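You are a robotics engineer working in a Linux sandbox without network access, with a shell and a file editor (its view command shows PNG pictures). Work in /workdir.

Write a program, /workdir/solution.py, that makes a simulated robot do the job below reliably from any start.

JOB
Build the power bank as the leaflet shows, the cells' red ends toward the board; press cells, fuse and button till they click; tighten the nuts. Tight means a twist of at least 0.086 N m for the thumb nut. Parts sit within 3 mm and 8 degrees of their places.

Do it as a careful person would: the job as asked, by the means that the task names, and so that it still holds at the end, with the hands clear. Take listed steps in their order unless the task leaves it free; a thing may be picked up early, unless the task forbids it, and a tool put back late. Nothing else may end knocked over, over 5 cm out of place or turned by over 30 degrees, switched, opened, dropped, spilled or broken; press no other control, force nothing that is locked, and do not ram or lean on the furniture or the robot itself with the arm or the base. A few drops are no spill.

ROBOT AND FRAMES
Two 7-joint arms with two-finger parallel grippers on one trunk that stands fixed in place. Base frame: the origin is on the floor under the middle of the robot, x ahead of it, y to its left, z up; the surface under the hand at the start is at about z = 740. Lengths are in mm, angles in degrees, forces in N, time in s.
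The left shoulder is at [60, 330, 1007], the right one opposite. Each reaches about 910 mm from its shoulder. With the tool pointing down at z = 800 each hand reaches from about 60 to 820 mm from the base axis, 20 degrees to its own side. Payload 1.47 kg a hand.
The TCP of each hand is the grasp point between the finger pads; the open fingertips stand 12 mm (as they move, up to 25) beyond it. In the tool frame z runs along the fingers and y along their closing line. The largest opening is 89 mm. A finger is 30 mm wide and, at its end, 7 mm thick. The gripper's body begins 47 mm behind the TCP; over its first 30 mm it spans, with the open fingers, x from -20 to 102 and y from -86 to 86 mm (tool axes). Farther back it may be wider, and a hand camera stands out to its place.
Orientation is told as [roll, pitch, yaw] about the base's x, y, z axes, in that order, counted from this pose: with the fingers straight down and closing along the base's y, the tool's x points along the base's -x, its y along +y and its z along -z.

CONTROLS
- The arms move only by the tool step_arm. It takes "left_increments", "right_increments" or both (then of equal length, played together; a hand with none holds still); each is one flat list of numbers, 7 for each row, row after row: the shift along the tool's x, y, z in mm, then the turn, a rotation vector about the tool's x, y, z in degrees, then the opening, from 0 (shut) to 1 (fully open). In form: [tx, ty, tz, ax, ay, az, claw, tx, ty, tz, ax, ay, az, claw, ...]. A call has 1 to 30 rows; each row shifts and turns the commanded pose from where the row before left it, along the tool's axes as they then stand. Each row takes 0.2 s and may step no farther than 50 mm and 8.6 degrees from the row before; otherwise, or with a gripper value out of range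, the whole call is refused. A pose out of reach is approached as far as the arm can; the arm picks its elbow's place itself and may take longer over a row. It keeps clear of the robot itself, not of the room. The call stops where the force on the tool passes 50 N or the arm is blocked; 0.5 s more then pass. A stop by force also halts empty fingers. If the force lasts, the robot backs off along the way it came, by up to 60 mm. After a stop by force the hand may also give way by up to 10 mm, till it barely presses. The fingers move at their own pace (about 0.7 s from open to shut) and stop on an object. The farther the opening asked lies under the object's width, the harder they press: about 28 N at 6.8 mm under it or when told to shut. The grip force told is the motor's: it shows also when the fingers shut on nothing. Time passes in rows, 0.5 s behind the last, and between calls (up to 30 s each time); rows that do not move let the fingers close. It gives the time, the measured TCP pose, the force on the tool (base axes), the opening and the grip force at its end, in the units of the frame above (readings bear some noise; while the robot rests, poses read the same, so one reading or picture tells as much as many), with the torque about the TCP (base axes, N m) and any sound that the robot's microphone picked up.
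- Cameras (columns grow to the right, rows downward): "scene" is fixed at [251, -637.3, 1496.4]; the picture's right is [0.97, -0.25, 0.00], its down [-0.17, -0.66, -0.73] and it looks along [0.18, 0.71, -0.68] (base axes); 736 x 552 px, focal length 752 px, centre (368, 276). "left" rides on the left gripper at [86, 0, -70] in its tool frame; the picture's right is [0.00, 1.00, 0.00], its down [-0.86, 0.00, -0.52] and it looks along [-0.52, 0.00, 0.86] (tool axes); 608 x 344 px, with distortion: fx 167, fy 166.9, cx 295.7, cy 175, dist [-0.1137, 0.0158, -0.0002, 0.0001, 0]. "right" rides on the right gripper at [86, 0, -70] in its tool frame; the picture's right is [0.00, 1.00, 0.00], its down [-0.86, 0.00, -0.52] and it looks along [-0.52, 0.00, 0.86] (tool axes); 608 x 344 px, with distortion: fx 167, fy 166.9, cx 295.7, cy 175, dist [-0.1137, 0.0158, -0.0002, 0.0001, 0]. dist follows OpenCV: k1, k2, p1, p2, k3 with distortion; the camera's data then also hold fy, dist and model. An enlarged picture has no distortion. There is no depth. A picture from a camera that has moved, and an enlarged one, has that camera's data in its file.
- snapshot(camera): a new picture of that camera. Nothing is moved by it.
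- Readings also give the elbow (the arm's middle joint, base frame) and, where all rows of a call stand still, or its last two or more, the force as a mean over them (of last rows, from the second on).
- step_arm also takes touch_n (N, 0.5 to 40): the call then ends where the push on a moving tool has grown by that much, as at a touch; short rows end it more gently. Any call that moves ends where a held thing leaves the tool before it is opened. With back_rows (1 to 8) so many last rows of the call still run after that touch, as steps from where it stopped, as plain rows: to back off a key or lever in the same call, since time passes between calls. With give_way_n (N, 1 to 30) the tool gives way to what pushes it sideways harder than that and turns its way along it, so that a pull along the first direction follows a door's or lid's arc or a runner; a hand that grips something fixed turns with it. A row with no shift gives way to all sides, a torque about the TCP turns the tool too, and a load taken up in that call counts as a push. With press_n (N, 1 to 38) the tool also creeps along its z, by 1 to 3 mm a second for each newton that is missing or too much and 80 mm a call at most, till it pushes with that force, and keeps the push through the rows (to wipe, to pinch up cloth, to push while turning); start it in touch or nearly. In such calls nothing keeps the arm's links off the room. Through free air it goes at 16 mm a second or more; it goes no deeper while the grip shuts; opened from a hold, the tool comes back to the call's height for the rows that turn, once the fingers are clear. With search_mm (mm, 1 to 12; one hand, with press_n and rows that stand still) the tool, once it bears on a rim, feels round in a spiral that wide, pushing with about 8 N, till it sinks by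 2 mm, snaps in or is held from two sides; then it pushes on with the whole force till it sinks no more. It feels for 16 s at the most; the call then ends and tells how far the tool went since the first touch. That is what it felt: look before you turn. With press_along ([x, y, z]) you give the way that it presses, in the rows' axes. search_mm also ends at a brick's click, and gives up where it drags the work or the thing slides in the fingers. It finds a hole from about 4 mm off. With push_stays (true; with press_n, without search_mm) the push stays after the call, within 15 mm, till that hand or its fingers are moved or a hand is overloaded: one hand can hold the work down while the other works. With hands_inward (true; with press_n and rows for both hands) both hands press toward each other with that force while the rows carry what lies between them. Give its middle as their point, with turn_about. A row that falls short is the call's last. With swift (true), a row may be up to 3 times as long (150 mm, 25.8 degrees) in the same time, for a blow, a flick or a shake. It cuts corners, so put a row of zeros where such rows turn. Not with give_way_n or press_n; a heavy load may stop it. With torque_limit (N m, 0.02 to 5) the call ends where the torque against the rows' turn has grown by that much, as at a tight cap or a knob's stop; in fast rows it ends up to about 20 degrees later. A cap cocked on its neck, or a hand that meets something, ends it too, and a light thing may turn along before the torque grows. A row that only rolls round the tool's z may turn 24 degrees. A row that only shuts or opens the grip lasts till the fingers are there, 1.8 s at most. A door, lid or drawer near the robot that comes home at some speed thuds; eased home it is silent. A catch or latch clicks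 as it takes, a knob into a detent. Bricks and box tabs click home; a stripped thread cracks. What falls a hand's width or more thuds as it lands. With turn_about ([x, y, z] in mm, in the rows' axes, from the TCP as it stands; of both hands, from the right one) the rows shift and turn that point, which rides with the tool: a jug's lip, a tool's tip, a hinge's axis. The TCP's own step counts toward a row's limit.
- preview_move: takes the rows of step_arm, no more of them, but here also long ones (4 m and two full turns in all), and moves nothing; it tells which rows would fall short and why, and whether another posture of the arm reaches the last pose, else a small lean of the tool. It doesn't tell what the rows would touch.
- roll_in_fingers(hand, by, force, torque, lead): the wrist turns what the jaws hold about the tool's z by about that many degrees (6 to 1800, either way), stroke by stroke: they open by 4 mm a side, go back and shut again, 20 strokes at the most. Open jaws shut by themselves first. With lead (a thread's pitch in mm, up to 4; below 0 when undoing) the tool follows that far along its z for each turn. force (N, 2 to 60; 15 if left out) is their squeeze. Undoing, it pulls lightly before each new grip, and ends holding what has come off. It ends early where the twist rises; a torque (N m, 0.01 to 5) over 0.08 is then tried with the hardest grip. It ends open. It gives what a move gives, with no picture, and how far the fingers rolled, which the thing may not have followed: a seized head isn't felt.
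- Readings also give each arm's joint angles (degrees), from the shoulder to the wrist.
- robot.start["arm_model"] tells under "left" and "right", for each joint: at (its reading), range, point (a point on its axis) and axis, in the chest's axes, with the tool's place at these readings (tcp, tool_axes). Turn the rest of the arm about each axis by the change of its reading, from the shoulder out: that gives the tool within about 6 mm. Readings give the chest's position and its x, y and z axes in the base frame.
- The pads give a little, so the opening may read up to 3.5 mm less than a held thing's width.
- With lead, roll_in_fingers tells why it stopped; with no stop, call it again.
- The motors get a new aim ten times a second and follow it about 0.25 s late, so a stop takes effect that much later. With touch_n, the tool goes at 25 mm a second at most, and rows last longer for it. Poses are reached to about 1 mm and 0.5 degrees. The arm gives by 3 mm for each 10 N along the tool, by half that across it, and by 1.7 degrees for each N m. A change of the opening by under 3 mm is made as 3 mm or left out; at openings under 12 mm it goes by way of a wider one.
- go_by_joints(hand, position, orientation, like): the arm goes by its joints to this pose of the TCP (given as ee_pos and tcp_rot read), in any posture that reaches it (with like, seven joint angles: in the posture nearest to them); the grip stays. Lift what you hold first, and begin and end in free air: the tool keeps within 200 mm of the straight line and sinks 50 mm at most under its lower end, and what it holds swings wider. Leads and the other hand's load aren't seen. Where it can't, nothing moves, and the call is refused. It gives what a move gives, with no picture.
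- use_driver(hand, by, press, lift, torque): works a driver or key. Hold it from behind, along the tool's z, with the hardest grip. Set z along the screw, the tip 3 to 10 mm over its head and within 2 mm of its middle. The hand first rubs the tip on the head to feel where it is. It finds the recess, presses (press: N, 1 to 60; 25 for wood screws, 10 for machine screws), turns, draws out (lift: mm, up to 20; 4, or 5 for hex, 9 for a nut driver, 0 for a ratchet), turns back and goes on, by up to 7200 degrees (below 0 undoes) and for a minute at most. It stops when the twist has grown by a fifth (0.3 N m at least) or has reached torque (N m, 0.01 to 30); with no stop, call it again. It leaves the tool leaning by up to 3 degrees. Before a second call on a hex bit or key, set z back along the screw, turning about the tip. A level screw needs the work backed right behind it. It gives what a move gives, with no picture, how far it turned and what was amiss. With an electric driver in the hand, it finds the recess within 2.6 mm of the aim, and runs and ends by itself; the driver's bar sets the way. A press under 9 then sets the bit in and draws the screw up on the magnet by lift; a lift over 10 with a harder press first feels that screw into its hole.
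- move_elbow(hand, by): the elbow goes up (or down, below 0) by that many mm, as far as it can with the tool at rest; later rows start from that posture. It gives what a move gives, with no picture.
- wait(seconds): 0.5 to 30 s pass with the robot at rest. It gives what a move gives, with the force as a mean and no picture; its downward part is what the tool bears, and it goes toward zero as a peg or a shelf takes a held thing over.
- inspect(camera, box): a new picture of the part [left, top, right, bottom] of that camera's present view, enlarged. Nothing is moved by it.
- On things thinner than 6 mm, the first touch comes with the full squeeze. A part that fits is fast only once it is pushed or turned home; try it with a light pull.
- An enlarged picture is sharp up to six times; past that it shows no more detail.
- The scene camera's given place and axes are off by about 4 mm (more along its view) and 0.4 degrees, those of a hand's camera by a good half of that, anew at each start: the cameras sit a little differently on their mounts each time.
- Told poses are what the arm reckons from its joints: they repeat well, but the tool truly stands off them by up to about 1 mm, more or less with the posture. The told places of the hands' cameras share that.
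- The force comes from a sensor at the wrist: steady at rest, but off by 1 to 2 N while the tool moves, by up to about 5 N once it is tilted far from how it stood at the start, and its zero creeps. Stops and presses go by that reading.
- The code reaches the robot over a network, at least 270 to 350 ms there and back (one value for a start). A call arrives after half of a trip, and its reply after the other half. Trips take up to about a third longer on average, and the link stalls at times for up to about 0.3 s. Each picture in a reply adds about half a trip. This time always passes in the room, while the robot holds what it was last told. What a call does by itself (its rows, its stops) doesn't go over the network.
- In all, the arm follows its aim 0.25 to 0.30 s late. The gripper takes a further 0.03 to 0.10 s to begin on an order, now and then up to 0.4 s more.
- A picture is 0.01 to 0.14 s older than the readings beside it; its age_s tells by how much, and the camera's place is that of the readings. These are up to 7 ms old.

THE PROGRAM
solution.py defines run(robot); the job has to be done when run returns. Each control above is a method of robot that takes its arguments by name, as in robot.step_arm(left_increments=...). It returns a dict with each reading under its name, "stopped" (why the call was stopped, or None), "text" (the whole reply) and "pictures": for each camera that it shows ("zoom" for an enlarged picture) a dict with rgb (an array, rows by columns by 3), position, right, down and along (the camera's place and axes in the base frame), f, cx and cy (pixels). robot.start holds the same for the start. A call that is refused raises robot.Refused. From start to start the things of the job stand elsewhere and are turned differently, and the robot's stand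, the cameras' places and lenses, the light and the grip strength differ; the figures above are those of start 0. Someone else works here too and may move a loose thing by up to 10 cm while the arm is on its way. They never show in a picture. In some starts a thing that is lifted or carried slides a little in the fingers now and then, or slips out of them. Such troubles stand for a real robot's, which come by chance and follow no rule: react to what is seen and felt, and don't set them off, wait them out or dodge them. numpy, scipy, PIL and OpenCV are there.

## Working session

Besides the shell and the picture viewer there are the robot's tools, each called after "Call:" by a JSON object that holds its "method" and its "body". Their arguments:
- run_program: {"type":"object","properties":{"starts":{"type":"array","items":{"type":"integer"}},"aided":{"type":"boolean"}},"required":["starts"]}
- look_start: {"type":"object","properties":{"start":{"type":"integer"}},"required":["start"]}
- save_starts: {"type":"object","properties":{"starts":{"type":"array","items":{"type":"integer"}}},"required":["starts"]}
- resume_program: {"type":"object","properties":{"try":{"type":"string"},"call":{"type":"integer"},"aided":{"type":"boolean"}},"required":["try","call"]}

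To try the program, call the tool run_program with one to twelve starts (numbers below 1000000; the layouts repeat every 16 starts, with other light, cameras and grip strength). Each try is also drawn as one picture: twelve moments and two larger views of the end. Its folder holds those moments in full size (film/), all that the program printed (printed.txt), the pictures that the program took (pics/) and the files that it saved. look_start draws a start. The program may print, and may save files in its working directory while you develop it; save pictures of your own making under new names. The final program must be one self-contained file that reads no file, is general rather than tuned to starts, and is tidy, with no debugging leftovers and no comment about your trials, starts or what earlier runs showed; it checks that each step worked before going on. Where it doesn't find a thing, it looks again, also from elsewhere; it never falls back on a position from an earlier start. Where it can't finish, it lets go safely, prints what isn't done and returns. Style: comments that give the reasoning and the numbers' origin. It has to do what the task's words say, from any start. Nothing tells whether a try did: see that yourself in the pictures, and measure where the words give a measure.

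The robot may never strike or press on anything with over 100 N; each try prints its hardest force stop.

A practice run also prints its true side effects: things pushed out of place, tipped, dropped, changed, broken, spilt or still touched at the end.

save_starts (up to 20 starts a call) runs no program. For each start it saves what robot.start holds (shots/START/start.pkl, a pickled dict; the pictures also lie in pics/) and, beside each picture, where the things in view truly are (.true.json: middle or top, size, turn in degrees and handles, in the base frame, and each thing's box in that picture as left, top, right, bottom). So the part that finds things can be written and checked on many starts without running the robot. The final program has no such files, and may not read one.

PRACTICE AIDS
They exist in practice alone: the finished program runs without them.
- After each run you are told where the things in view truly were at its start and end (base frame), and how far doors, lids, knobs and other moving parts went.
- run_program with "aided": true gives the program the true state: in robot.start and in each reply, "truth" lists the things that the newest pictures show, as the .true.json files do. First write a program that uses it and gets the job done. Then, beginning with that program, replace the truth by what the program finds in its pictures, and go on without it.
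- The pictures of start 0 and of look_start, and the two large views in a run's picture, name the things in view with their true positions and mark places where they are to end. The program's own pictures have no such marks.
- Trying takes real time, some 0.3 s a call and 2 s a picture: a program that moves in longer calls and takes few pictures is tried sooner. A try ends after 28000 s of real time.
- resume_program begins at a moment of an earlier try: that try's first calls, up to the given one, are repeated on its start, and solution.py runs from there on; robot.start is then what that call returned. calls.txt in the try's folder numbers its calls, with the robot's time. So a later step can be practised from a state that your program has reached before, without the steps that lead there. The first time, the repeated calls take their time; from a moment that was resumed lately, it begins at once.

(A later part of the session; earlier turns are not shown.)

```bash
cd /workdir && cat sol/01_head.py sol/02_models.py sol/03_vision.py
```

```text
"""Build the power bank of the leaflet with two arms and their hand cameras.

Loose parts are found by colour in a top-down map, then measured by fitting a
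small solid model to their edges in two close pictures. Before a part goes in,
one picture from just above measures both the case (it has play in its jig) and
the part in the fingers. Every step is felt and looked at afterwards, and a part
that was moved, has slid or has fallen is found and taken again.

Lengths are in mm, angles in degrees, forces in N. A pose is a 4 x 4 matrix.
"""
from contextlib import suppress
from copy import copy
from dataclasses import dataclass, field, replace
from functools import cache
from itertools import product

import cv2
import numpy as np
from scipy.spatial.transform import Rotation

TABLE_Z = 740.0  # from the task; refined by touch before anything is gripped
X, Y, UP = np.eye(3)


class Setback(Exception):
    """A step did not work out; the part is to be looked for and taken again."""


class Dropped(Setback):
    """The part left the fingers at this place."""

    def __init__(self, place):
        super().__init__("it slipped out of the fingers")
        self.place = place


class Stuck(Exception):
    """The job cannot be carried on."""


# ---------------------------------------------------------------- geometry

def pose(position=(0, 0, 0), axes=np.eye(3)):
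    T = np.eye(4)
    T[:3, :3], T[:3, 3] = axes, position
    return T


def turn(x=0.0, y=0.0, z=0.0):
    """The rotation with this rotation vector."""
    return Rotation.from_rotvec([x, y, z], degrees=True).as_matrix()


def rotation_vector(axes):
    return Rotation.from_matrix(axes).as_rotvec(degrees=True)


def at(x=0.0, y=0.0, z=0.0, yaw=0.0):
    return pose((x, y, z), turn(z=yaw))


def inverse(T):
    return pose(-T[:3, :3].T @ T[:3, 3], T[:3, :3].T)


def carry(T, points):
    return np.asarray(points, float) @ T[:3, :3].T + T[:3, 3]


def unit(v):
    v = np.asarray(v, float)
    return v / (np.linalg.norm(v, axis=-1, keepdims=True) + 1e-12)


def bearing(v):
    return np.degrees(np.arctan2(v[1], v[0]))


def wrap(angle):
    return (angle + 180) % 360 - 180


def span(a, b):
    """Distance in the plane of the table."""
    return float(np.hypot(a[0] - b[0], a[1] - b[1]))


def frame(x, z):
    x, z = unit(x), unit(z)
    return np.stack([x, np.cross(z, x), z], 1)


DOWN = np.diag([-1.0, 1.0, -1.0])  # the tool's axes at roll, pitch and yaw 0


def tool_at(x, y, z, yaw):
    return pose((x, y, z), turn(z=yaw) @ DOWN)


def tool_yaw(T):
    return bearing(-T[:2, 0])


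def nudged(T, step, axes=np.eye(3)):
    """T shifted by step[:3] and turned about its own origin by step[3:], along the given axes."""
    return pose(T[:3, 3] + axes @ step[:3], turn(*(axes @ step[3:])) @ T[:3, :3])


# ---------------------------------------------------------------- solid models

LYING_X = turn(y=90)  # takes a prism's own z axis to x
LYING_Y = turn(x=90)  # takes it to -y, and the prism's y to z


@dataclass
class Prism:
    """A convex outline drawn out along z. With bottom == top it is a mark on a face."""
    outline: np.ndarray
    bottom: float
    top: float
    tint: str = None
    axes: np.ndarray = field(default_factory=lambda: np.eye(3))
    rounding: tuple = (0, 0)  # radii of the bottom and top edges

    def corners(self, z):
        return np.column_stack([self.outline, np.full(len(self.outline), z)]) @ self.axes.T

    def normals(self):
        """Outward normals of the sides, the bottom and the top."""
        edge = np.roll(self.outline, -1, 0) - self.outline
        sides = unit(np.column_stack([edge[:, 1], -edge[:, 0], np.zeros(len(edge))]))
        return np.vstack([sides, -UP, UP]) @ self.axes.T


def box(x, y, z, tint=None, rounding=0):
    (x0, x1), (y0, y1) = sorted(x), sorted(y)
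    return Prism(np.array([[x0, y0], [x1, y0], [x1, y1], [x0, y1]], float), *z, tint, rounding=(rounding, rounding))


def rod(x, y, diameter, z, tint=None, axes=np.eye(3), rounding=(0, 0)):
    angles = np.arange(28) * 2 * np.pi / 28
    outline = np.column_stack([np.cos(angles), np.sin(angles)]) * diameter / 2 + [x, y]
    return Prism(outline, *z, tint, axes, rounding)


def about(middle, size):
    return middle - size / 2, middle + size / 2


class Model:
    """Prisms, with points sampled along their edges (those above z = lowest) for fitting to pictures."""

    def __init__(self, prisms, spacing=1.0, lowest=-np.inf):
        self.solids, self.colours = [p for p in prisms if p.top > p.bottom], {p.tint for p in prisms}
        self.corners = np.vstack([p.corners(z) for p in self.solids for z in (p.bottom, p.top)])
        self.planes = np.vstack([p.normals() for p in self.solids])
        self.offsets = np.concatenate([
            (p.normals() @ np.vstack([p.corners(p.bottom), p.corners(p.top)]).T).max(1) for p in self.solids])
        self.first_plane = np.cumsum([0] + [len(p.outline) + 2 for p in self.solids[:-1]])
        samples = []
        for prism in prisms:
            for start, end, face_a, face_b, smooth, radius in self.edges(prism):
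                count = max(1, round(np.linalg.norm(end - start) / spacing))
                for t in (np.arange(count) + 0.5) / count:
                    samples.append((start + t * (end - start), unit(end - start), face_a, face_b, smooth, radius,
                                    TINTS.index(prism.tint) if prism.tint else -1))
        (self.points, self.tangents, self.face_a, self.face_b,
         self.smooth, self.radii, self.tints) = map(np.array, zip(*(s for s in samples if s[0][2] > lowest)))

    @staticmethod
    def edges(prism):
        low, high, normals = prism.corners(prism.bottom), prism.corners(prism.top), prism.normals()
        count = len(low)
        for i in range(count):
            j = (i + 1) % count
            if prism.top == prism.bottom:
                yield high[i], high[j], normals[-1], normals[-1], False, 0
            else:
                yield low[i], low[j], normals[i], normals[-2], False, prism.rounding[0]
                yield high[i], high[j], normals[i], normals[-1], False, prism.rounding[1]
                yield low[j], high[j], normals[i], normals[j], count > 8, min(prism.rounding) * (count <= 8)

    def contains(self, points):
        return (np.maximum.reduceat(points @ self.planes.T - self.offsets, self.first_plane, 1) < 0).any(1)

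    def hides(self, points, eye):
        """Which points lie behind or within a solid, seen from the eye (both in the model's frame)."""
        depth = points @ self.planes.T - self.offsets + 0.1  # the margin keeps a solid from hiding its own edges
        rate = (eye - points) @ self.planes.T
        cross = -depth / np.where(np.abs(rate) < 1e-9, 1e-9, rate)
        enter = np.maximum.reduceat(np.where(rate <= -1e-9, cross, 0), self.first_plane, 1)
        leave = np.minimum.reduceat(np.where(rate > -1e-9, cross, 1), self.first_plane, 1)
        return (np.maximum(enter, 0) < leave).any(1)


# The kit's measures, taken from enlarged pictures of its parts. The case's frame
# stands on the table under its middle, with the board's end toward -y.
TINTS = ["table", "wood", "grey", "black", "green", "blue", "clear", "red", "orange", "brass"]
JIG_TOP, FLOOR, RIB_TOP, RIM, STUD_TOP = 7.0, 10.4, 19.2, 37.0, 49.0
CELL_D = 18.3
CELL_TOP = FLOOR + CELL_D
BOARD_Y, BOARD_Z = -74.5, 14.3
PLATE_Y = (-45.7, 24.2, 94.05)
BAY_X, BAY_Y = (-11.1, 11.1), (-10.75, 59.1)
STUDS = ((-19.5, -104.05), (19.5, 104.05), (19.5, -104.05), (-19.5, 104.05))  # crosswise, as nuts are tightened


def case_prisms():
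    prisms = [box((-25, 25), (-109, 109), (JIG_TOP, FLOOR))]
    a, b, c = PLATE_Y  # the ribs leave 4 mm slots for the plates
    ribs = ((a - 4.8, a - 2), (a + 2, b - 2), (b + 2, c - 2), (c + 2, c + 4.8))
    prisms += [box((-1.4, 1.4), y, (FLOOR, RIB_TOP)) for y in ribs]
    for side in (-1, 1):
        prisms += [box((25.05 * side, 28 * side), (-112, 112), (JIG_TOP, RIM)),
                   box((-25, 25), (109.1 * side, 112 * side), (JIG_TOP, RIM))]
        prisms += [box((20.8 * side, 25.05 * side), y, (FLOOR, RIB_TOP)) for y in ribs]
        prisms += [box((14.1 * side, 25.05 * side), (99.1 * end, 109.1 * end), (FLOOR, RIM)) for end in (-1, 1)]
        for y, shift in ((y, shift) for y in BAY_Y for shift in (-8.75, 8.75)):  # the clamps' guides
            prisms.append(box((22.1 * side, 25.05 * side), about(y + shift, 2.3), (RIB_TOP, 36)))
        for y in BAY_Y:  # the plus and minus signs
            prisms += [box(about(11.1 * side, 8.6), about(y - 23.4, 1.9), (FLOOR, FLOOR)),
                       box(about(11.1 * side, 1.9), about(y - 23.4, 8.6), (FLOOR, FLOOR)),
                       box(about(11.1 * side, 1.9), about(y + 23.15, 7.8), (FLOOR, FLOOR))]
    prisms += [rod(x, y, 4, (RIM, STUD_TOP - 0.8)) for x, y in STUDS]
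    for x, y in ((0, -91), (16, -58), (-16, -58)):  # the board's pegs
        prisms += [rod(x, y, 8, (FLOOR, BOARD_Z)), rod(x, y, 4, (BOARD_Z, 19.2))]
    return prisms


CASE = Model(case_prisms(), 1.5)

# Each part's frame is at its middle, with z up as it sits in the power bank.
PLATE_PRISMS = [box((-24.5, 24.5), (-1.55, 1.55), (-12, 12), "green"),
                *(rod(x, -2.4, 10, (1.55, 1.55), axes=turn(z=face) @ LYING_Y) for x in BAY_X for face in (0, 180))]
PLATE, SLOTTED_PLATE = Model(PLATE_PRISMS), Model(PLATE_PRISMS, lowest=-1)  # a slot hides the lower half
CELL = Model([rod(0, 0, CELL_D, (-32.3, 24), "blue", LYING_X),  # a small nub at the red end makes up the 65 mm
              rod(0, 0, CELL_D, (24, 31), "red", LYING_X)])
CLAMP = Model([box((-24.5, 24.5), (-7, 7), (-2.3, 2.3), "black"), box((-23.7, 23.7), (-6.2, 6.2), (-3.7, 3.7))])
BOARD = Model([  # its frame is at the middle of the card
    box((-22.5, 22.5), (-23.4, 23.4), (-1, 1), "green"),
    box((-8, 8), (-8, 8), (1, 13), rounding=1.6),                    # the switch
    rod(0, 0, 3.9, (13, 17.2), rounding=(0, 0.8)),                   # its stem
    box((-9.85, 11.85), (12.2, 21.95), (1, 8.8)),                    # the fuse's holder
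    box(about(0.95, 15), about(17.1, 3.0), (8.8, 8.8)),              # its slot
    box(about(-0.8, 8.1), (-23.35, -16.5), (1, 4.1), rounding=1),    # the socket
    *(box(about(x, a), about(y, b), (1, 2))                          # the chips
      for x, y, a, b in ((14, -14.5, 8, 8.7), (-15.5, -0.5, 8.8, 8.9), (15.6, 11.5, 5.7, 6.9))),
    *(rod(x, y, 5, (1, 1)) for x, y in ((16.5, 0), (-16.5, 16), (-16.5, -16)))])
CAP = Model([rod(0, 0, 13, (-8, 8), "red", rounding=(0, 1.26))], 0.7)
BLADE = np.array([(5.5, -1), (10.3, -1), (11.9, -0.4), (11.9, 0.4), (10.3, 1), (5.5, 1)])  # from the side, tapered
FUSE = Model([box((-9.5, 9.5), (-2.6, 2.6), (-5.5, 5.5), "orange", 1.1),  # its frame is at the middle of the body
              *(Prism(BLADE, *about(x, 5.2), axes=LYING_X) for x in (-4.4, 4.4))], 0.7)
COVER = Model([box((-112, 112), (-28, 28), (-2.5, 2.5), "clear"), rod(-BOARD_Y, 0, 16, (2.5, 2.5))], 2.0)
NUT_BODY = Model([rod(0, 0, 15.8, (-3.7, 5.5), "brass")], 0.7)
NUT = Model([*NUT_BODY.solids, rod(0, 0, 10, (-5.5, -3.7)), rod(0, 0, 4.65, (5.5, 5.5))], 0.7)  # with collar and hole


def fingertip(opening):
    """How far the fingertips stand beyond the TCP: they swing back as the fingers open."""
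    return float(np.interp(opening, [0, 13, 26, 44, 56, 67, 89], [24.5, 25.2, 25.3, 23.7, 22.0, 19.5, 12.4]))


def fingers(opening):
    """The fingers in the tool's frame, a little oversize, as things that hide others."""
    tip, inner = fingertip(opening), opening / 2
    prisms = []
    for side in (-1, 1):
        prisms += [box((-16, 16), (side * inner, side * (inner + 9)), (tip - 20, tip + 0.5)),
                   box((-17, 17), (side * inner, side * (inner + 16)), (tip - 45, tip - 17)),
                   box((-17, 17), (side * inner, side * (inner + 40)), (-60, tip - 38))]
    return Model(prisms, 100)


# ---------------------------------------------------------------- pictures

def sample(image, uv):
    """The image's values at these pixel positions (columns, rows); zero outside of it."""
    flat = np.ascontiguousarray(uv, np.float32).reshape(-1, 2)
    count = len(flat)
    grid = np.vstack([flat, np.zeros((-count % 1024 or 1024, 2), np.float32)]).reshape(-1, 1024, 2)
    values = cv2.remap(image, grid, None, cv2.INTER_LINEAR)
    return values.reshape(-1, *image.shape[2:])[:count].reshape(*uv.shape[:-1], *image.shape[2:])


def ramp(value, start, end):
    return np.clip((value - start) / (end - start), 0, 1)


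def log_colours(rgb):
    """ln(red / green), ln(blue / green) and ln(green): shadow changes only the last."""
    logs = np.log(cv2.GaussianBlur(rgb.astype(np.float32), (0, 0), 0.8) + 3)
    return logs[..., 0] - logs[..., 1], logs[..., 2] - logs[..., 1], logs[..., 1]


def table_colour(views):
    """The commonest greenish colour; all others are counted from it, which undoes a camera's cast."""
    colours = np.vstack([np.dstack(log_colours(view.rgb)).reshape(-1, 3) for view in views])
    greenish = colours[(colours[:, 0] < -0.03) & (colours[:, 1] < -0.03)]
    if len(greenish) < 0.02 * len(colours):
        raise Stuck("the table is not in view")
    middle = np.median(greenish, 0)
    return np.median(colours[np.hypot(*(colours - middle)[:, :2].T) < 0.06], 0)


def camera_pose(picture):
    u, _, vt = np.linalg.svd(np.array([picture[k] for k in ("right", "down", "along")], float).T)
    return pose(picture["position"], u @ vt)


class View:
    """An enlarged picture with its camera's corrected place, and the tool's pose beside it."""

    def __init__(self, picture, eye, tool, opening):
        self.rgb = picture["rgb"].astype(np.float32)
        self.f, self.centre = picture["f"], np.array([picture["cx"], picture["cy"]]) - 0.5
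        self.told, self.eye, self.tool = camera_pose(picture), eye, tool
        self.size = np.array(self.rgb.shape[1::-1])
        self.hiders = [(fingers(opening), tool)]
        self._tints = {}

    @property
    def camera(self):
        return self.told @ self.eye.correction

    def project(self, points):
        q = carry(inverse(self.camera), points)
        return self.centre + self.f * q[..., :2] / np.maximum(q[..., 2:], 1)

    def inside(self, uv, margin=1):
        return ((uv >= margin) & (uv <= self.size - 1 - margin)).all(-1)

    def ray(self, uv):
        return self.camera[:3, :3] @ np.append((np.asarray(uv) - self.centre) / self.f, 1)

    def pixels_per_mm(self, point):
        return self.f / carry(inverse(self.camera), point)[2]

    def slide(self, point, z):
        """The point at height z that lies on the same line of sight."""
        origin = self.camera[:3, 3]
        return origin + (point - origin) * (z - origin[2]) / (point[2] - origin[2])

    def hidden(self, points):
        mask = np.zeros(len(points), bool)
        for model, T in self.hiders:
            back = inverse(T)
            mask |= model.hides(carry(back, points), carry(back, self.camera[:3, 3]))
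< truncated lines 348-373 >
...grey": grey,
                "black": grey * ramp(light, -0.15, -0.45),
                "green": ramp(u, -0.08, -0.14) * ramp(v, 0.03, -0.02),
                "blue": ramp(v, 0.33, 0.40) * ramp(u, 0.0, -0.15),
                "clear": ramp(v, 0.14, 0.19) * ramp(v, 0.42, 0.35) * ramp(u, 0.06, 0.0),
                "red": ramp(u, 0.4, 0.6) * ramp(v + 0.25 * (u - 0.6), -0.1, -0.02),
                "orange": ramp(u, 0.45, 0.53) * ramp(v + 0.9 * (u - 0.58), -0.06, -0.14),
                "brass": ramp(u, 0.56, 0.48) * ramp(v + 0.6 * u, -0.08, -0.17) * ramp(u, -0.05, 0.05),
            }
            self._tints.update({k: m.astype(np.float32) for k, m in tints.items()})
        return self._tints[name]


def silhouette(model, T, view):
    mask = np.zeros(view.rgb.shape[:2], np.uint8)
    for solid in model.solids:
        corners = view.project(carry(T, np.vstack([solid.corners(solid.bottom), solid.corners(solid.top)])))
        cv2.fillConvexPoly(mask, cv2.convexHull(np.clip(np.round(corners), -5000, 5000).astype(np.int32)), 1)
    return mask > 0


class Plan:
    """Views laid flat on a level plane: rows run along x, columns along y."""

    def __init__(self, views, low, high, z, step, tint=""):
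        self.low, self.step, self.z, self.views = np.array(low[:2], float), step, z, views
        xs, ys = (np.arange(a, b, step) for a, b in zip(low[:2], high[:2]))
        points = np.stack(np.broadcast_arrays(xs[:, None], ys[None, :], z), -1)
        self.pixels = [v.project(points) for v in views]
        self.seen = [v.inside(uv) & ~self.covered(v, uv, tint) for v, uv in zip(views, self.pixels)]
        # Each place is taken from the view that looks at it most nearly from above.
        distances = [np.where(seen, np.linalg.norm(points[..., :2] - v.camera[:2, 3], axis=-1), np.inf)
                     for v, seen in zip(views, self.seen)]
        self.source, self.known = np.argmin(distances, 0), np.any(self.seen, 0)
        self._layers = {}

    @staticmethod
    def covered(view, uv, tint):
        """Where the view shows its own fingers, or a known thing of the colour that is looked for."""
        known = view.hiders[:1] + [(model, T) for model, T in view.hiders if tint in model.colours]
        return sample(np.any([silhouette(model, T, view) for model, T in known], 0).astype(np.uint8), uv) > 0

    def each(self, name):
        return np.array([sample(v.tint(name), uv) * seen for v, uv, seen in zip(self.views, self.pixels, self.seen)])

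    def layer(self, name):
        if name not in self._layers:
            self._layers[name] = np.take_along_axis(self.each(name), self.source[None], 0)[0]
        return self._layers[name]

    def place(self, row, column):
        return np.array([*(self.low + self.step * np.array([row, column])), self.z])

    def read(self, image, points):
        return sample(image, ((points[..., :2] - self.low) / self.step)[..., ::-1])

    def stencil(self, patch, yaw, reach):
        """Weights that average over a Patch turned by yaw."""
        offsets = np.arange(-reach, reach + 1) * self.step
        x, y = np.meshgrid(offsets, offsets, indexing="ij")
        c, s = np.cos(np.radians(yaw)), np.sin(np.radians(yaw))
        along, across = c * x + s * y, c * y - s * x
        outside = np.maximum(np.abs(along) - patch.length / 2, np.abs(across) - patch.width / 2)
        if patch.round:
            outside = np.hypot(along, across) - patch.length / 2
        weights = ramp(outside, self.step / 2, -self.step / 2)
        if patch.border:
            weights = ramp(outside, patch.border + 3, patch.border + 2) * ramp(outside, patch.border - 1, patch.border)
        return (weights / weights.sum()).astype(np.float32)

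    def match(self, pattern, least, apart):
        """Places where the pattern (a list of Patches) scores at least so much: (score, point, yaw), best first."""
        size = max(np.hypot(p.length / 2, p.width / 2) + p.border + 4 for p in pattern)
        yaws = [0] if all(p.round for p in pattern) else np.arange(0, 180, 15 if size < 20 else 6 if size < 60 else 3)
        best, best_yaw = np.zeros(self.source.shape, np.float32), np.zeros(self.source.shape)
        for yaw in yaws:
            score = sum(p.weight * cv2.filter2D(self.layer(p.tint), -1, self.stencil(p, yaw, int(size / self.step)),
                                                borderType=cv2.BORDER_CONSTANT) for p in pattern)
            best_yaw[score > best] = yaw
            best = np.maximum(best, score)
        found = []
        while best.max() >= least and len(found) < 12:
            row, column = np.unravel_index(best.argmax(), best.shape)
            found.append((float(best[row, column]), self.place(row, column), best_yaw[row, column]))
            cv2.circle(best, (int(column), int(row)), int(apart / self.step), 0, -1)
        return found


@dataclass
class Patch:
    """A rectangle or disc of one material in a pattern; with a border, the band that far outside of it."""
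    tint: str
    weight: float
    length: float
    width: float
    border: float = 0.0
    round: bool = False


def blot(tint, ground, length, width, round):
    """A pattern that is of this material within and of any other around, best of the ground's."""
    return [Patch(name, sign * weight, length, width, border=border, round=round)
            for name, weight in ((tint, 1), (ground, -0.3)) for sign, border in ((1, 0), (-1, 3))]


# ---------------------------------------------------------------- fitting models to pictures

class Outline:
    """The edge points of a model that one view shows, with the edges' normals in the picture."""

    def __init__(self, model, T, view):
        eye = carry(inverse(T), view.camera[:3, 3])
        sight = unit(eye - model.points)
        facing_a, facing_b = (model.face_a * sight).sum(1), (model.face_b * sight).sum(1)
        rim = (facing_a > 0) != (facing_b > 0)
        # An edge behind a face that is seen edge-on all but merges with the edge in front of it.
        crease = (facing_a > 0.12) & (facing_b > 0.12) & ~model.smooth & (model.radii == 0)
        sideways = np.cross(model.tangents, sight)
        world = carry(T, model.points)
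        index = np.flatnonzero((rim | crease) & (np.linalg.norm(sideways, axis=1) > 0.3)
                               & view.inside(view.project(world), 4))
        self.index = index = index[~model.hides(model.points[index], eye) & ~view.hidden(world[index])]
        corner, sideways = (model.face_a + model.face_b)[index], unit(sideways[index])
        outward = sideways * np.where((sideways * corner).sum(1, keepdims=True) < 0, -1, 1)
        # A rounded edge shows its outline where the line of sight grazes it.
        self.view, self.points = view, model.points[index] + model.radii[index, None] * (outward - corner)
        self.uv = view.project(carry(T, self.points))
        self.along = unit(view.project(carry(T, self.points + 0.1 * model.tangents[index])) - self.uv)
        normal, away = self.along[:, ::-1] * [1, -1], view.project(carry(T, self.points + 0.1 * outward)) - self.uv
        self.normal = normal * np.where((normal * away).sum(1, keepdims=True) < 0, -1, 1)
        self.tints = np.where(rim[index], model.tints[index], -1)
        self.sides = np.where(rim[index], np.hstack([outward, -outward]).argmax(1), -1)  # which way the outline faces
        self.scale = view.pixels_per_mm(world[index].mean(0) if len(index) else T[:3, 3])

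    def scores(self, poses, width):
        """How much contrast, and how much of the model's own colour, the edges have at each pose."""
        few = np.random.default_rng(0).permutation(len(self.points))[:300]
        normal, tints = self.normal[few], self.tints[few]
        uv = self.view.project(self.points[few] @ poses[:, :3, :3].transpose(0, 2, 1) + poses[:, None, :3, 3])
        reach = max(1.0, width * self.scale)
        inner, outer = uv - reach * normal, uv + reach * normal
        soft = cv2.GaussianBlur(self.view.rgb, (0, 0), reach / 2)
        a, b = sample(soft, inner), sample(soft, outer)
        contrast = np.linalg.norm(a - b, axis=-1) / (np.linalg.norm(a + b, axis=-1) / 2 + 25)
        total = (contrast / (contrast + 0.12) * self.view.inside(uv, reach + 1)).sum(1)
        for tint in set(tints) - {-1}:
            layer, own = cv2.GaussianBlur(self.view.tint(TINTS[tint]), (0, 0), reach / 2), tints == tint
            total += (sample(layer, inner[:, own]) - sample(layer, outer[:, own])).sum(1)
        return total / len(few)

    def gaps(self, window):
        """For each point, how far along its normal the picture's edge lies (pixels), and how clear that edge is."""
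        reach = max(1.5, window * self.scale)
        steps = np.arange(-np.ceil(reach) - 2, np.ceil(reach) + 2.1, 0.5)
        line = self.uv[:, None] + steps[:, None] * self.normal[:, None]
        profile = sum(sample(self.view.rgb, line + side * self.along[:, None]) for side in (-1.5, -0.5, 0.5, 1.5)) / 4
        slope = np.linalg.norm(profile[:, 4:] - profile[:, :-4], axis=-1)
        slope /= np.linalg.norm(profile, axis=-1).mean(1, keepdims=True) + 25
        steps, left, middle, right = steps[3:-3], slope[:, :-2], slope[:, 1:-1], slope[:, 2:]
        clear = middle ** 2 / (middle ** 2 + 0.05 ** 2) * ((middle >= left) & (middle > right))
        rows, best = np.arange(len(slope)), (clear * np.exp(-0.5 * (steps / reach) ** 2)).argmax(1)
        left, middle, right = left[rows, best], middle[rows, best], right[rows, best]
        between = np.clip(0.25 * (left - right) / np.minimum(left - 2 * middle + right, -1e-9), -0.25, 0.25)
        return steps[best] + between, clear[rows, best]

    def weighed_gaps(self, window):
        """Gaps with weights that leave out far ones (Tukey's), per square pixel."""
        gap, clear = self.gaps(window)
        fade = np.maximum(0, 1 - (gap / max(1.2, window * self.scale)) ** 2) ** 2
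        # An edge is found to about 0.3 pixels, but neighbouring points err alike: hence a whole pixel.
        return gap, clear * fade

    def across(self, T):
        return (self.view.project(carry(T, self.points)) * self.normal).sum(1)


@dataclass
class Fit:
    pose: np.ndarray
    match: float        # the share of the visible edges that lie on edges of the picture; the worst view counts most
    spread: np.ndarray  # the uncertainty that is left in each of the six coordinates


def search(model, guesses, views, width):
    """The best of these poses, which must all show about the same edges as the first; and its score."""
    guesses = np.array(guesses)
    outlines = [o for o in (Outline(model, guesses[0], v) for v in views) if len(o.points) >= 8]
    if not outlines:
        return guesses[0], 0.0
    scores = np.mean([o.scores(guesses, width) for o in outlines], 0)
    return guesses[scores.argmax()], scores.max()


def around(T, reach, steps, axes=np.eye(3)):
    """Poses on a grid round T, T itself first: reach and steps are given for each of the six coordinates."""
    ranges = [np.arange(-int(r / s), int(r / s) + 1) * s if r else [0.0] for r, s in zip(reach, steps)]
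    grid = np.stack(np.meshgrid(*ranges), -1).reshape(-1, 6)
    grid = grid[np.argsort(np.abs(grid).sum(1))]
    poses = np.tile(T, (len(grid), 1, 1))
    poses[:, :3, 3] += grid[:, :3] @ axes.T
    poses[:, :3, :3] = Rotation.from_rotvec(grid[:, 3:] @ axes.T, degrees=True).as_matrix() @ T[:3, :3]
    return poses


def refine(model, start, views, doubt, expected=None, axes=np.eye(3), windows=(1.2, 1.0, 0.7, 0.5, 0.4, 0.4)):
    """Gauss-Newton fit of the edges, held to the expected pose within doubt (three shifts, three turns)."""
    T, expected = start, start if expected is None else expected
    prior = np.diag(1 / np.square(np.array(doubt, float)))
    for window in windows:
        off = np.concatenate([axes.T @ (T[:3, 3] - expected[:3, 3]),
                              axes.T @ rotation_vector(T[:3, :3] @ expected[:3, :3].T)])
        normal, target, matches = prior.copy(), -prior @ off, []
        for view in views:
            outline = Outline(model, T, view)
            if len(outline.points) < 8:
                continue
            gap, weight = outline.weighed_gaps(window)
            base = outline.across(T)
            slopes = np.column_stack([(outline.across(nudged(T, 0.01 * e, axes)) - base) / 0.01 for e in np.eye(6)])
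            normal += slopes.T @ (slopes * weight[:, None])
            target += slopes.T @ (gap * weight)
            matches.append(weight.mean())
        T = nudged(T, np.linalg.solve(normal, target), axes)
    match = len(matches) / sum(1 / (m + 1e-9) for m in matches) if matches else 0.0
    return Fit(T, match, np.sqrt(np.diag(np.linalg.inv(normal))))


def calibrate(eye, views, fits, case):
    """Corrects a camera's place on its mount from views of the case at several yaws; gives the case's pose.
    It starts from each view's own fit, since the views disagree by twice the camera's error."""
    # The task tells how far a mount is off. The case lies level, and its height was felt.
    prior = np.diag(1 / np.square([3, 3, 4, 0.4, 0.4, 0.4, 5, 5, 0.05, 0.05, 0.05, 3]))
    start, off = case, np.zeros(12)

    def set_to(values):
        eye.correction = pose(values[:3], turn(*values[3:6]))
        return nudged(start, values[6:])

    marks = [Outline(CASE, fit.pose, view) for fit, view in zip(fits, views)]
    trusts = [float(fit.match > 0.7 * max(f.match for f in fits)) for fit in fits]
    for window in (None, None, 1.2, 0.8, 0.5, 0.4, 0.4):
        normal, target = prior.copy(), -prior @ off
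        for view, mark, trust in zip(views, marks, trusts):
            T = set_to(off)
            outline = Outline(CASE, T, view) if window else mark
            base = outline.across(T)
            gap, weight = outline.weighed_gaps(window) if window else ((mark.uv * mark.normal).sum(1) - base, trust)
            slopes = np.column_stack([(outline.across(set_to(off + 0.01 * e)) - base) / 0.01 for e in np.eye(12)])
            weight = weight * np.full(len(gap), 0.05)  # the told poses, not the edges, set the accuracy here
            normal += slopes.T @ (slopes * weight[:, None])
            target += slopes.T @ (gap * weight)
        off += np.linalg.solve(normal, target)
    return set_to(off)


def find_case(expected, view, rough=False):
    """The case's pose in this view. A rough guess, or an uncorrected camera, may be off by 15 mm in any direction."""
    axes, T = expected[:3, :3], expected
    if rough:
        T, _ = search(CASE, around(T, (15, 15, 15, 0, 0, 1.5), (1.9, 2.5, 3.7, 1, 1, 1.5), axes), [view], 1.6)
        T, _ = search(CASE, around(T, (3, 3, 4, 0, 0, 1.5), (1, 1, 2, 1, 1, 0.75), axes), [view], 1.0)
        expected = pose(T[:3, 3], axes)
    T, _ = search(CASE, around(T, (2.5, 2.5, 1, 0, 0, 0.5), (0.6, 0.6, 1, 1, 1, 0.5), axes), [view], 0.6)
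    return refine(CASE, T, [view], (3, 3, 1, 0.03, 0.03, 2), expected, axes, (1.0, 0.7, 0.5, 0.4))
```

```bash
cd /workdir && sed -n 72,104p sol/03_vision.py; cat sol/04_arm.py
```

```text
        for model, T in self.hiders:
            back = inverse(T)
            mask |= model.hides(carry(back, points), carry(back, self.camera[:3, 3]))
        return mask

    def behind(self, things):
        """The same view, for fitting something that these (model, pose) pairs may hide."""
        view = copy(self)
        view.hiders = self.hiders + list(things)
        return view

    def bare(self):
        """The same view, for something that may as well lie on top of the known things."""
        view = copy(self)
        view.hiders = self.hiders[:1]
        return view

    def tint(self, name):
        """How surely each pixel shows this material, from 0 to 1."""
        if not self._tints:
            u, v, light = (a - b for a, b in zip(log_colours(self.rgb), self.eye.table_colour))
            # Glare moves each colour along a line toward grey, so the classes are wedges that
            # open away from grey, which lies at (0.14, 0.10) counted from the table's green.
            table = ramp(np.hypot(u, v), 0.105, 0.07)
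            grey = ramp(np.hypot(u - 0.14, v - 0.11), 0.115, 0.08)
            tints = {
                "table": table,
                "wood": ramp(np.hypot(u - 0.33, (v + 0.2) * 0.8), 0.17, 0.12),
                "grey": grey,
                "black": grey * ramp(light, -0.15, -0.45),
                "green": ramp(u, -0.08, -0.14) * ramp(v, 0.03, -0.02),
                "blue": ramp(v, 0.33, 0.40) * ramp(u, 0.0, -0.15),
                "clear": ramp(v, 0.14, 0.19) * ramp(v, 0.42, 0.35) * ramp(u, 0.06, 0.0),
# ---------------------------------------------------------------- arms and their cameras

OPEN = 88.7
WRIST = 247            # from the TCP back to the wrist, by the arm's model
NEAREST, FARTHEST = 275, 704  # the wrist's range from the shoulder, a little within what the arm can do
SHY = 215              # how far it stays from the other arm's pedestal
CARRY_Z = TABLE_Z + 60  # nothing of the kit stands higher than 53 mm


def between(start, goal, step):
    """Poses along the straight way, at most this far and 8 degrees apart."""
    way = np.concatenate([goal[:3, 3] - start[:3, 3], rotation_vector(goal[:3, :3] @ start[:3, :3].T)])
    count = int(np.ceil(max(np.linalg.norm(way[:3]) / step, np.linalg.norm(way[3:]) / 8, 1e-6)))
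    return [nudged(start, way * (i + 1) / count) for i in range(count)]


def backed(T, distance):
    """The tool drawn back along its fingers."""
    return T @ at(z=-distance)


def raised(T, distance):
    return at(z=distance) @ T


class Eye:
    """A hand's camera."""

    def __init__(self, arm):
        self.arm, self.lens = arm, arm.robot.start["pictures"][arm.hand]
        self.correction, self.table_colour, self.pairs = np.eye(4), None, []
        self.compare(self.lens)

    def compare(self, picture):
        """The tool's reading has an offset and a jitter that its camera's told place lacks. Least squares
        over all pairs of the two give that offset and the camera's mount. Gives the tool's pose by the camera."""
        arm, told = self.arm, camera_pose(picture)
        self.pairs.append((arm.reading, told))
        slopes = np.vstack([np.hstack([tool[:3, :3], -np.eye(3, 2)]) for tool, _ in self.pairs] + [0.5 * np.eye(2, 5, 3)])
        gaps = np.concatenate([(camera - tool)[:3, 3] for tool, camera in self.pairs] + [np.zeros(2)])
        place, arm.offset = np.split(np.append(np.linalg.lstsq(slopes, gaps, rcond=None)[0], 0), 2)
        axes = Rotation.from_matrix([tool[:3, :3].T @ camera[:3, :3] for tool, camera in self.pairs]).mean()
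        self.mount = pose(place, axes.as_matrix())
        return told @ inverse(self.mount)

    def look(self, points):
        """An enlarged view that holds these points."""
        arm, lens = self.arm, self.lens
        q = carry(inverse(arm.tool @ self.mount), points)
        flat = q[:, :2] / np.maximum(q[:, 2:], 20)
        square = np.minimum((flat ** 2).sum(1, keepdims=True), 4)
        uv = [lens["cx"], lens["cy"]] + lens["f"] * flat * (1 + lens["dist"][0] * square + lens["dist"][1] * square ** 2)
        size = np.array(lens["rgb"].shape[1::-1], float)
        low, high = np.clip(uv.min(0), 0, size), np.clip(uv.max(0), 0, size)
        half = size * np.clip(((high - low) / size).max(), 1 / 6, 1) / 2  # sharp up to six times
        middle = np.clip((low + high) / 2, half, size - half)
        box = [float(v) for v in (*(middle - half), *(middle + half))]
        picture = arm.robot.inspect(camera=arm.hand, box=box)["pictures"]["zoom"]
        return View(picture, self, self.compare(picture), arm.opening)


@dataclass
class Held:
    model: Model
    pose: np.ndarray  # in the tool's frame


class Arm:
    """One arm. Each has its own idea of the case's and the table's place, as its told poses are off by a millimetre."""

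    def __init__(self, robot, hand):
        self.robot, self.hand, self.side = robot, hand, 1 if hand == "left" else -1
        self.shoulder = np.array([60.0, 330.0 * self.side, 1007.0])
        self.clicked = False  # stays set till the next part is put in
        self.offset = np.zeros(3)
        self.read(robot.start)
        self.aim, self.asked = self.tool, OPEN  # the commanded pose and opening
        self.eye, self.held, self.case = Eye(self), None, None
        self.table_z, self.parked = TABLE_Z, False

    def read(self, reply):
        axes = Rotation.from_euler("xyz", reply[self.hand + "_tcp_rot"], degrees=True).as_matrix() @ DOWN
        self.reading = pose(reply[self.hand + "_ee_pos"], axes)
        self.tool = at(*-self.offset) @ self.reading
        self.opening, self.joints = reply[self.hand + "_gripper_width"], reply[self.hand + "_joint angles"]
        self.clicked |= any(sound in reply["text"].partition("heard")[2] for sound in ("snap", "click"))

    def wrist(self, T):
        return T[:3, 3] - WRIST * T[:3, 2] - self.shoulder

    def roll(self, T):
        """The last joint's angle at this pose, with the elbow straight up."""
        return wrap(self.side * (tool_yaw(T) - bearing(self.wrist(T))) - 180)

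    def shortfall(self, T):
        """The level shift that would bring the wrist within its range."""
        wrist = self.wrist(T)
        flat, farthest = wrist[:2], np.sqrt(max(FARTHEST ** 2 - wrist[2] ** 2, 0))
        allowed = unit(flat) * np.clip(np.linalg.norm(flat), NEAREST, farthest)
        beside = allowed + [0, 2 * self.shoulder[1]]
        return np.append(allowed + unit(beside) * max(0.0, SHY - np.linalg.norm(beside)) - flat, 0).round(1)

    def strain(self, T):
        """How awkward the pose is: about 0 to 1, or infinite where the arm should not go."""
        roll, reach = abs(self.roll(T)), np.linalg.norm(self.wrist(T))
        # Near the last joint's limit of 175 degrees the elbow swings out to spare it: far, unless the arm is stretched.
        if roll > (172 if reach > 600 else 150) or self.shortfall(T).any() or T[1, 3] * self.side < -330:
            return np.inf
        return (roll / 200) ** 2 + (roll > 150) + ((reach - 480) / 400) ** 2

    def follow(self, path, **options):
        """Moves through these poses. Tells whether a touch (touch_n) ended the move."""
        self.parked = False
        for first in range(0, len(path), 30):
            poses, rows = [self.aim] + path[first:first + 30], []
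            for step in (inverse(a) @ b for a, b in zip(poses, poses[1:])):
                rows += [float(v) for v in (*step[:3, 3], *rotation_vector(step[:3, :3]), self.asked / OPEN)]
            reply = self.robot.step_arm(**{self.hand + "_increments": rows}, **options)
            self.read(reply)
            why, self.aim = reply["stopped"], self.tool
            if why and "as much as was asked" in why:
                return True
            if self.held and self.opening < 1:
                raise Dropped(carry(self.tool, self.held.pose[:3, 3]))
            if why and "search_mm" not in options:
                raise Setback(f"the {self.hand} arm stopped: {why}")
            miss = self.tool[:3, 3] - poses[-1][:3, 3]
            if "press_n" not in options and np.linalg.norm(miss) > 12:
                raise Setback(f"the {self.hand} arm fell short")
            if "press_n" not in options and np.linalg.norm(miss) < 2.5:
                # The reading has its jitter and the commanded pose its drift: the truth lies between.
                self.aim = nudged(poses[-1], np.append(miss, rotation_vector(self.tool[:3, :3] @ poses[-1][:3, :3].T)) / 2)
        return False

    def move(self, goal, step=40):
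        self.follow(between(self.aim, goal, step))

    def feel(self, goal, near):
        """Goes toward goal along the fingers, slowly over the last `near` mm; gives how much of the way was left."""
        # The arm runs on for a third of a second after a touch, and each millimetre adds 3 N.
        turn_in = backed(goal, near)
        path = between(self.aim, turn_in, 5) if self.left(goal) > near + 0.5 else [backed(goal, self.left(goal) - 0.5)]
        touched = self.follow(path + between(path[-1], goal, 1.2), touch_n=3)
        return self.left(goal) if touched else 0.0

    def left(self, goal):
        return float((goal[:3, 3] - self.tool[:3, 3]) @ goal[:3, 2])

    def press(self, force, path=None, **options):
        """Pushes along the fingers. The loaded arm bends away from its shoulder, so the push is aimed a little back."""
        way = self.aim[:3, 2] - 0.12 * unit(self.wrist(self.aim) * [1, 1, 0]) * (path is None)
        self.follow(path or [self.aim] * 2, press_n=force, press_along=(self.aim[:3, :3].T @ unit(way)).tolist(), **options)

    def grip(self, opening):
        self.asked = min(opening, OPEN)
        if opening:
            self.held = None
        self.follow([self.aim])

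    def lowest(self, T):
        """The height of the fingertips, or of what they hold, with the tool at T."""
        points = [(x, 0, fingertip(0)) for x in (-15, 15)]
        if self.held:
            points += list(carry(self.held.pose, self.held.model.corners))
        return carry(T, points)[:, 2].min()

    def above(self, T, z=CARRY_Z):
        return raised(T, max(0.0, z - self.lowest(T)))

    def rise(self):
        if self.lowest(self.aim) < CARRY_Z - 5:
            self.move(self.above(self.aim), 25)

    def glide(self, goal):
        """Goes to goal in an arc, turning the way that the last joint has room for, and comes to rest."""
        start = self.aim
        swing = wrap(tool_yaw(goal) - tool_yaw(start))
        room = bearing(self.wrist(goal)) - bearing(self.wrist(start)) + self.side * (self.roll(goal) - self.joints[6])
        swing += 360 * round((room - swing) / 360)
        lean = rotation_vector(start[:3, :3].T @ turn(z=-swing) @ goal[:3, :3])
        shift = goal[:3, 3] - start[:3, 3]
        count = np.ceil(max(np.linalg.norm(shift * [1, 1, 2]) / 40, (abs(swing) + np.linalg.norm(lean)) / 8, 1))
        ends = [np.hypot(*self.wrist(T)[:2]) for T in (start, goal)]
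        path = []
        for t in np.arange(1, count + 1) / count:
            high = t * t if shift[2] < 0 else t * (2 - t)  # stay high for as long as possible
            T = pose(start[:3, 3] + shift * [t, t, high], turn(z=swing * t) @ start[:3, :3] @ turn(*lean * t))
            wrist = self.wrist(T)[:2]  # it is kept within the arm's range on the way
            T[:2, 3] += unit(wrist) * np.clip(np.linalg.norm(wrist), min(300, *ends), max(680, *ends)) - wrist
            path += between(path[-1] if path else start, T, 48)
        self.follow(path + [goal])

    def untwist(self):
        """While the upper arm stands upright, the first and third joints are in line and drift against each other,
        which costs reach. In that same posture they can be set back without the hand straying far."""
        self.glide(tool_at(460, self.shoulder[1], 980, 180))
        with suppress(self.robot.Refused):
            self.read(self.robot.go_by_joints(hand=self.hand, position=self.aim[:3, 3].tolist(),
                                              orientation=[0, 0, 180], like=[0, 0, 0, 115, 0, 65, 0]))
            self.aim = self.tool

    def travel(self, goal, opening=None):
        """Goes to goal over everything on the bench."""
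        self.rise()
        self.asked = self.asked if opening is None else min(opening, OPEN)
        if abs(self.joints[2]) > 55 and span(goal[:3, 3], self.aim[:3, 3]) > 30:
            self.untwist()
        self.glide(goal)

    def park(self):
        """Beside the robot and high up, out of the other arm's way."""
        if not self.parked:
            self.travel(tool_at(300, 500 * self.side, 1000, 180 + 35 * self.side))
            self.parked = True
```

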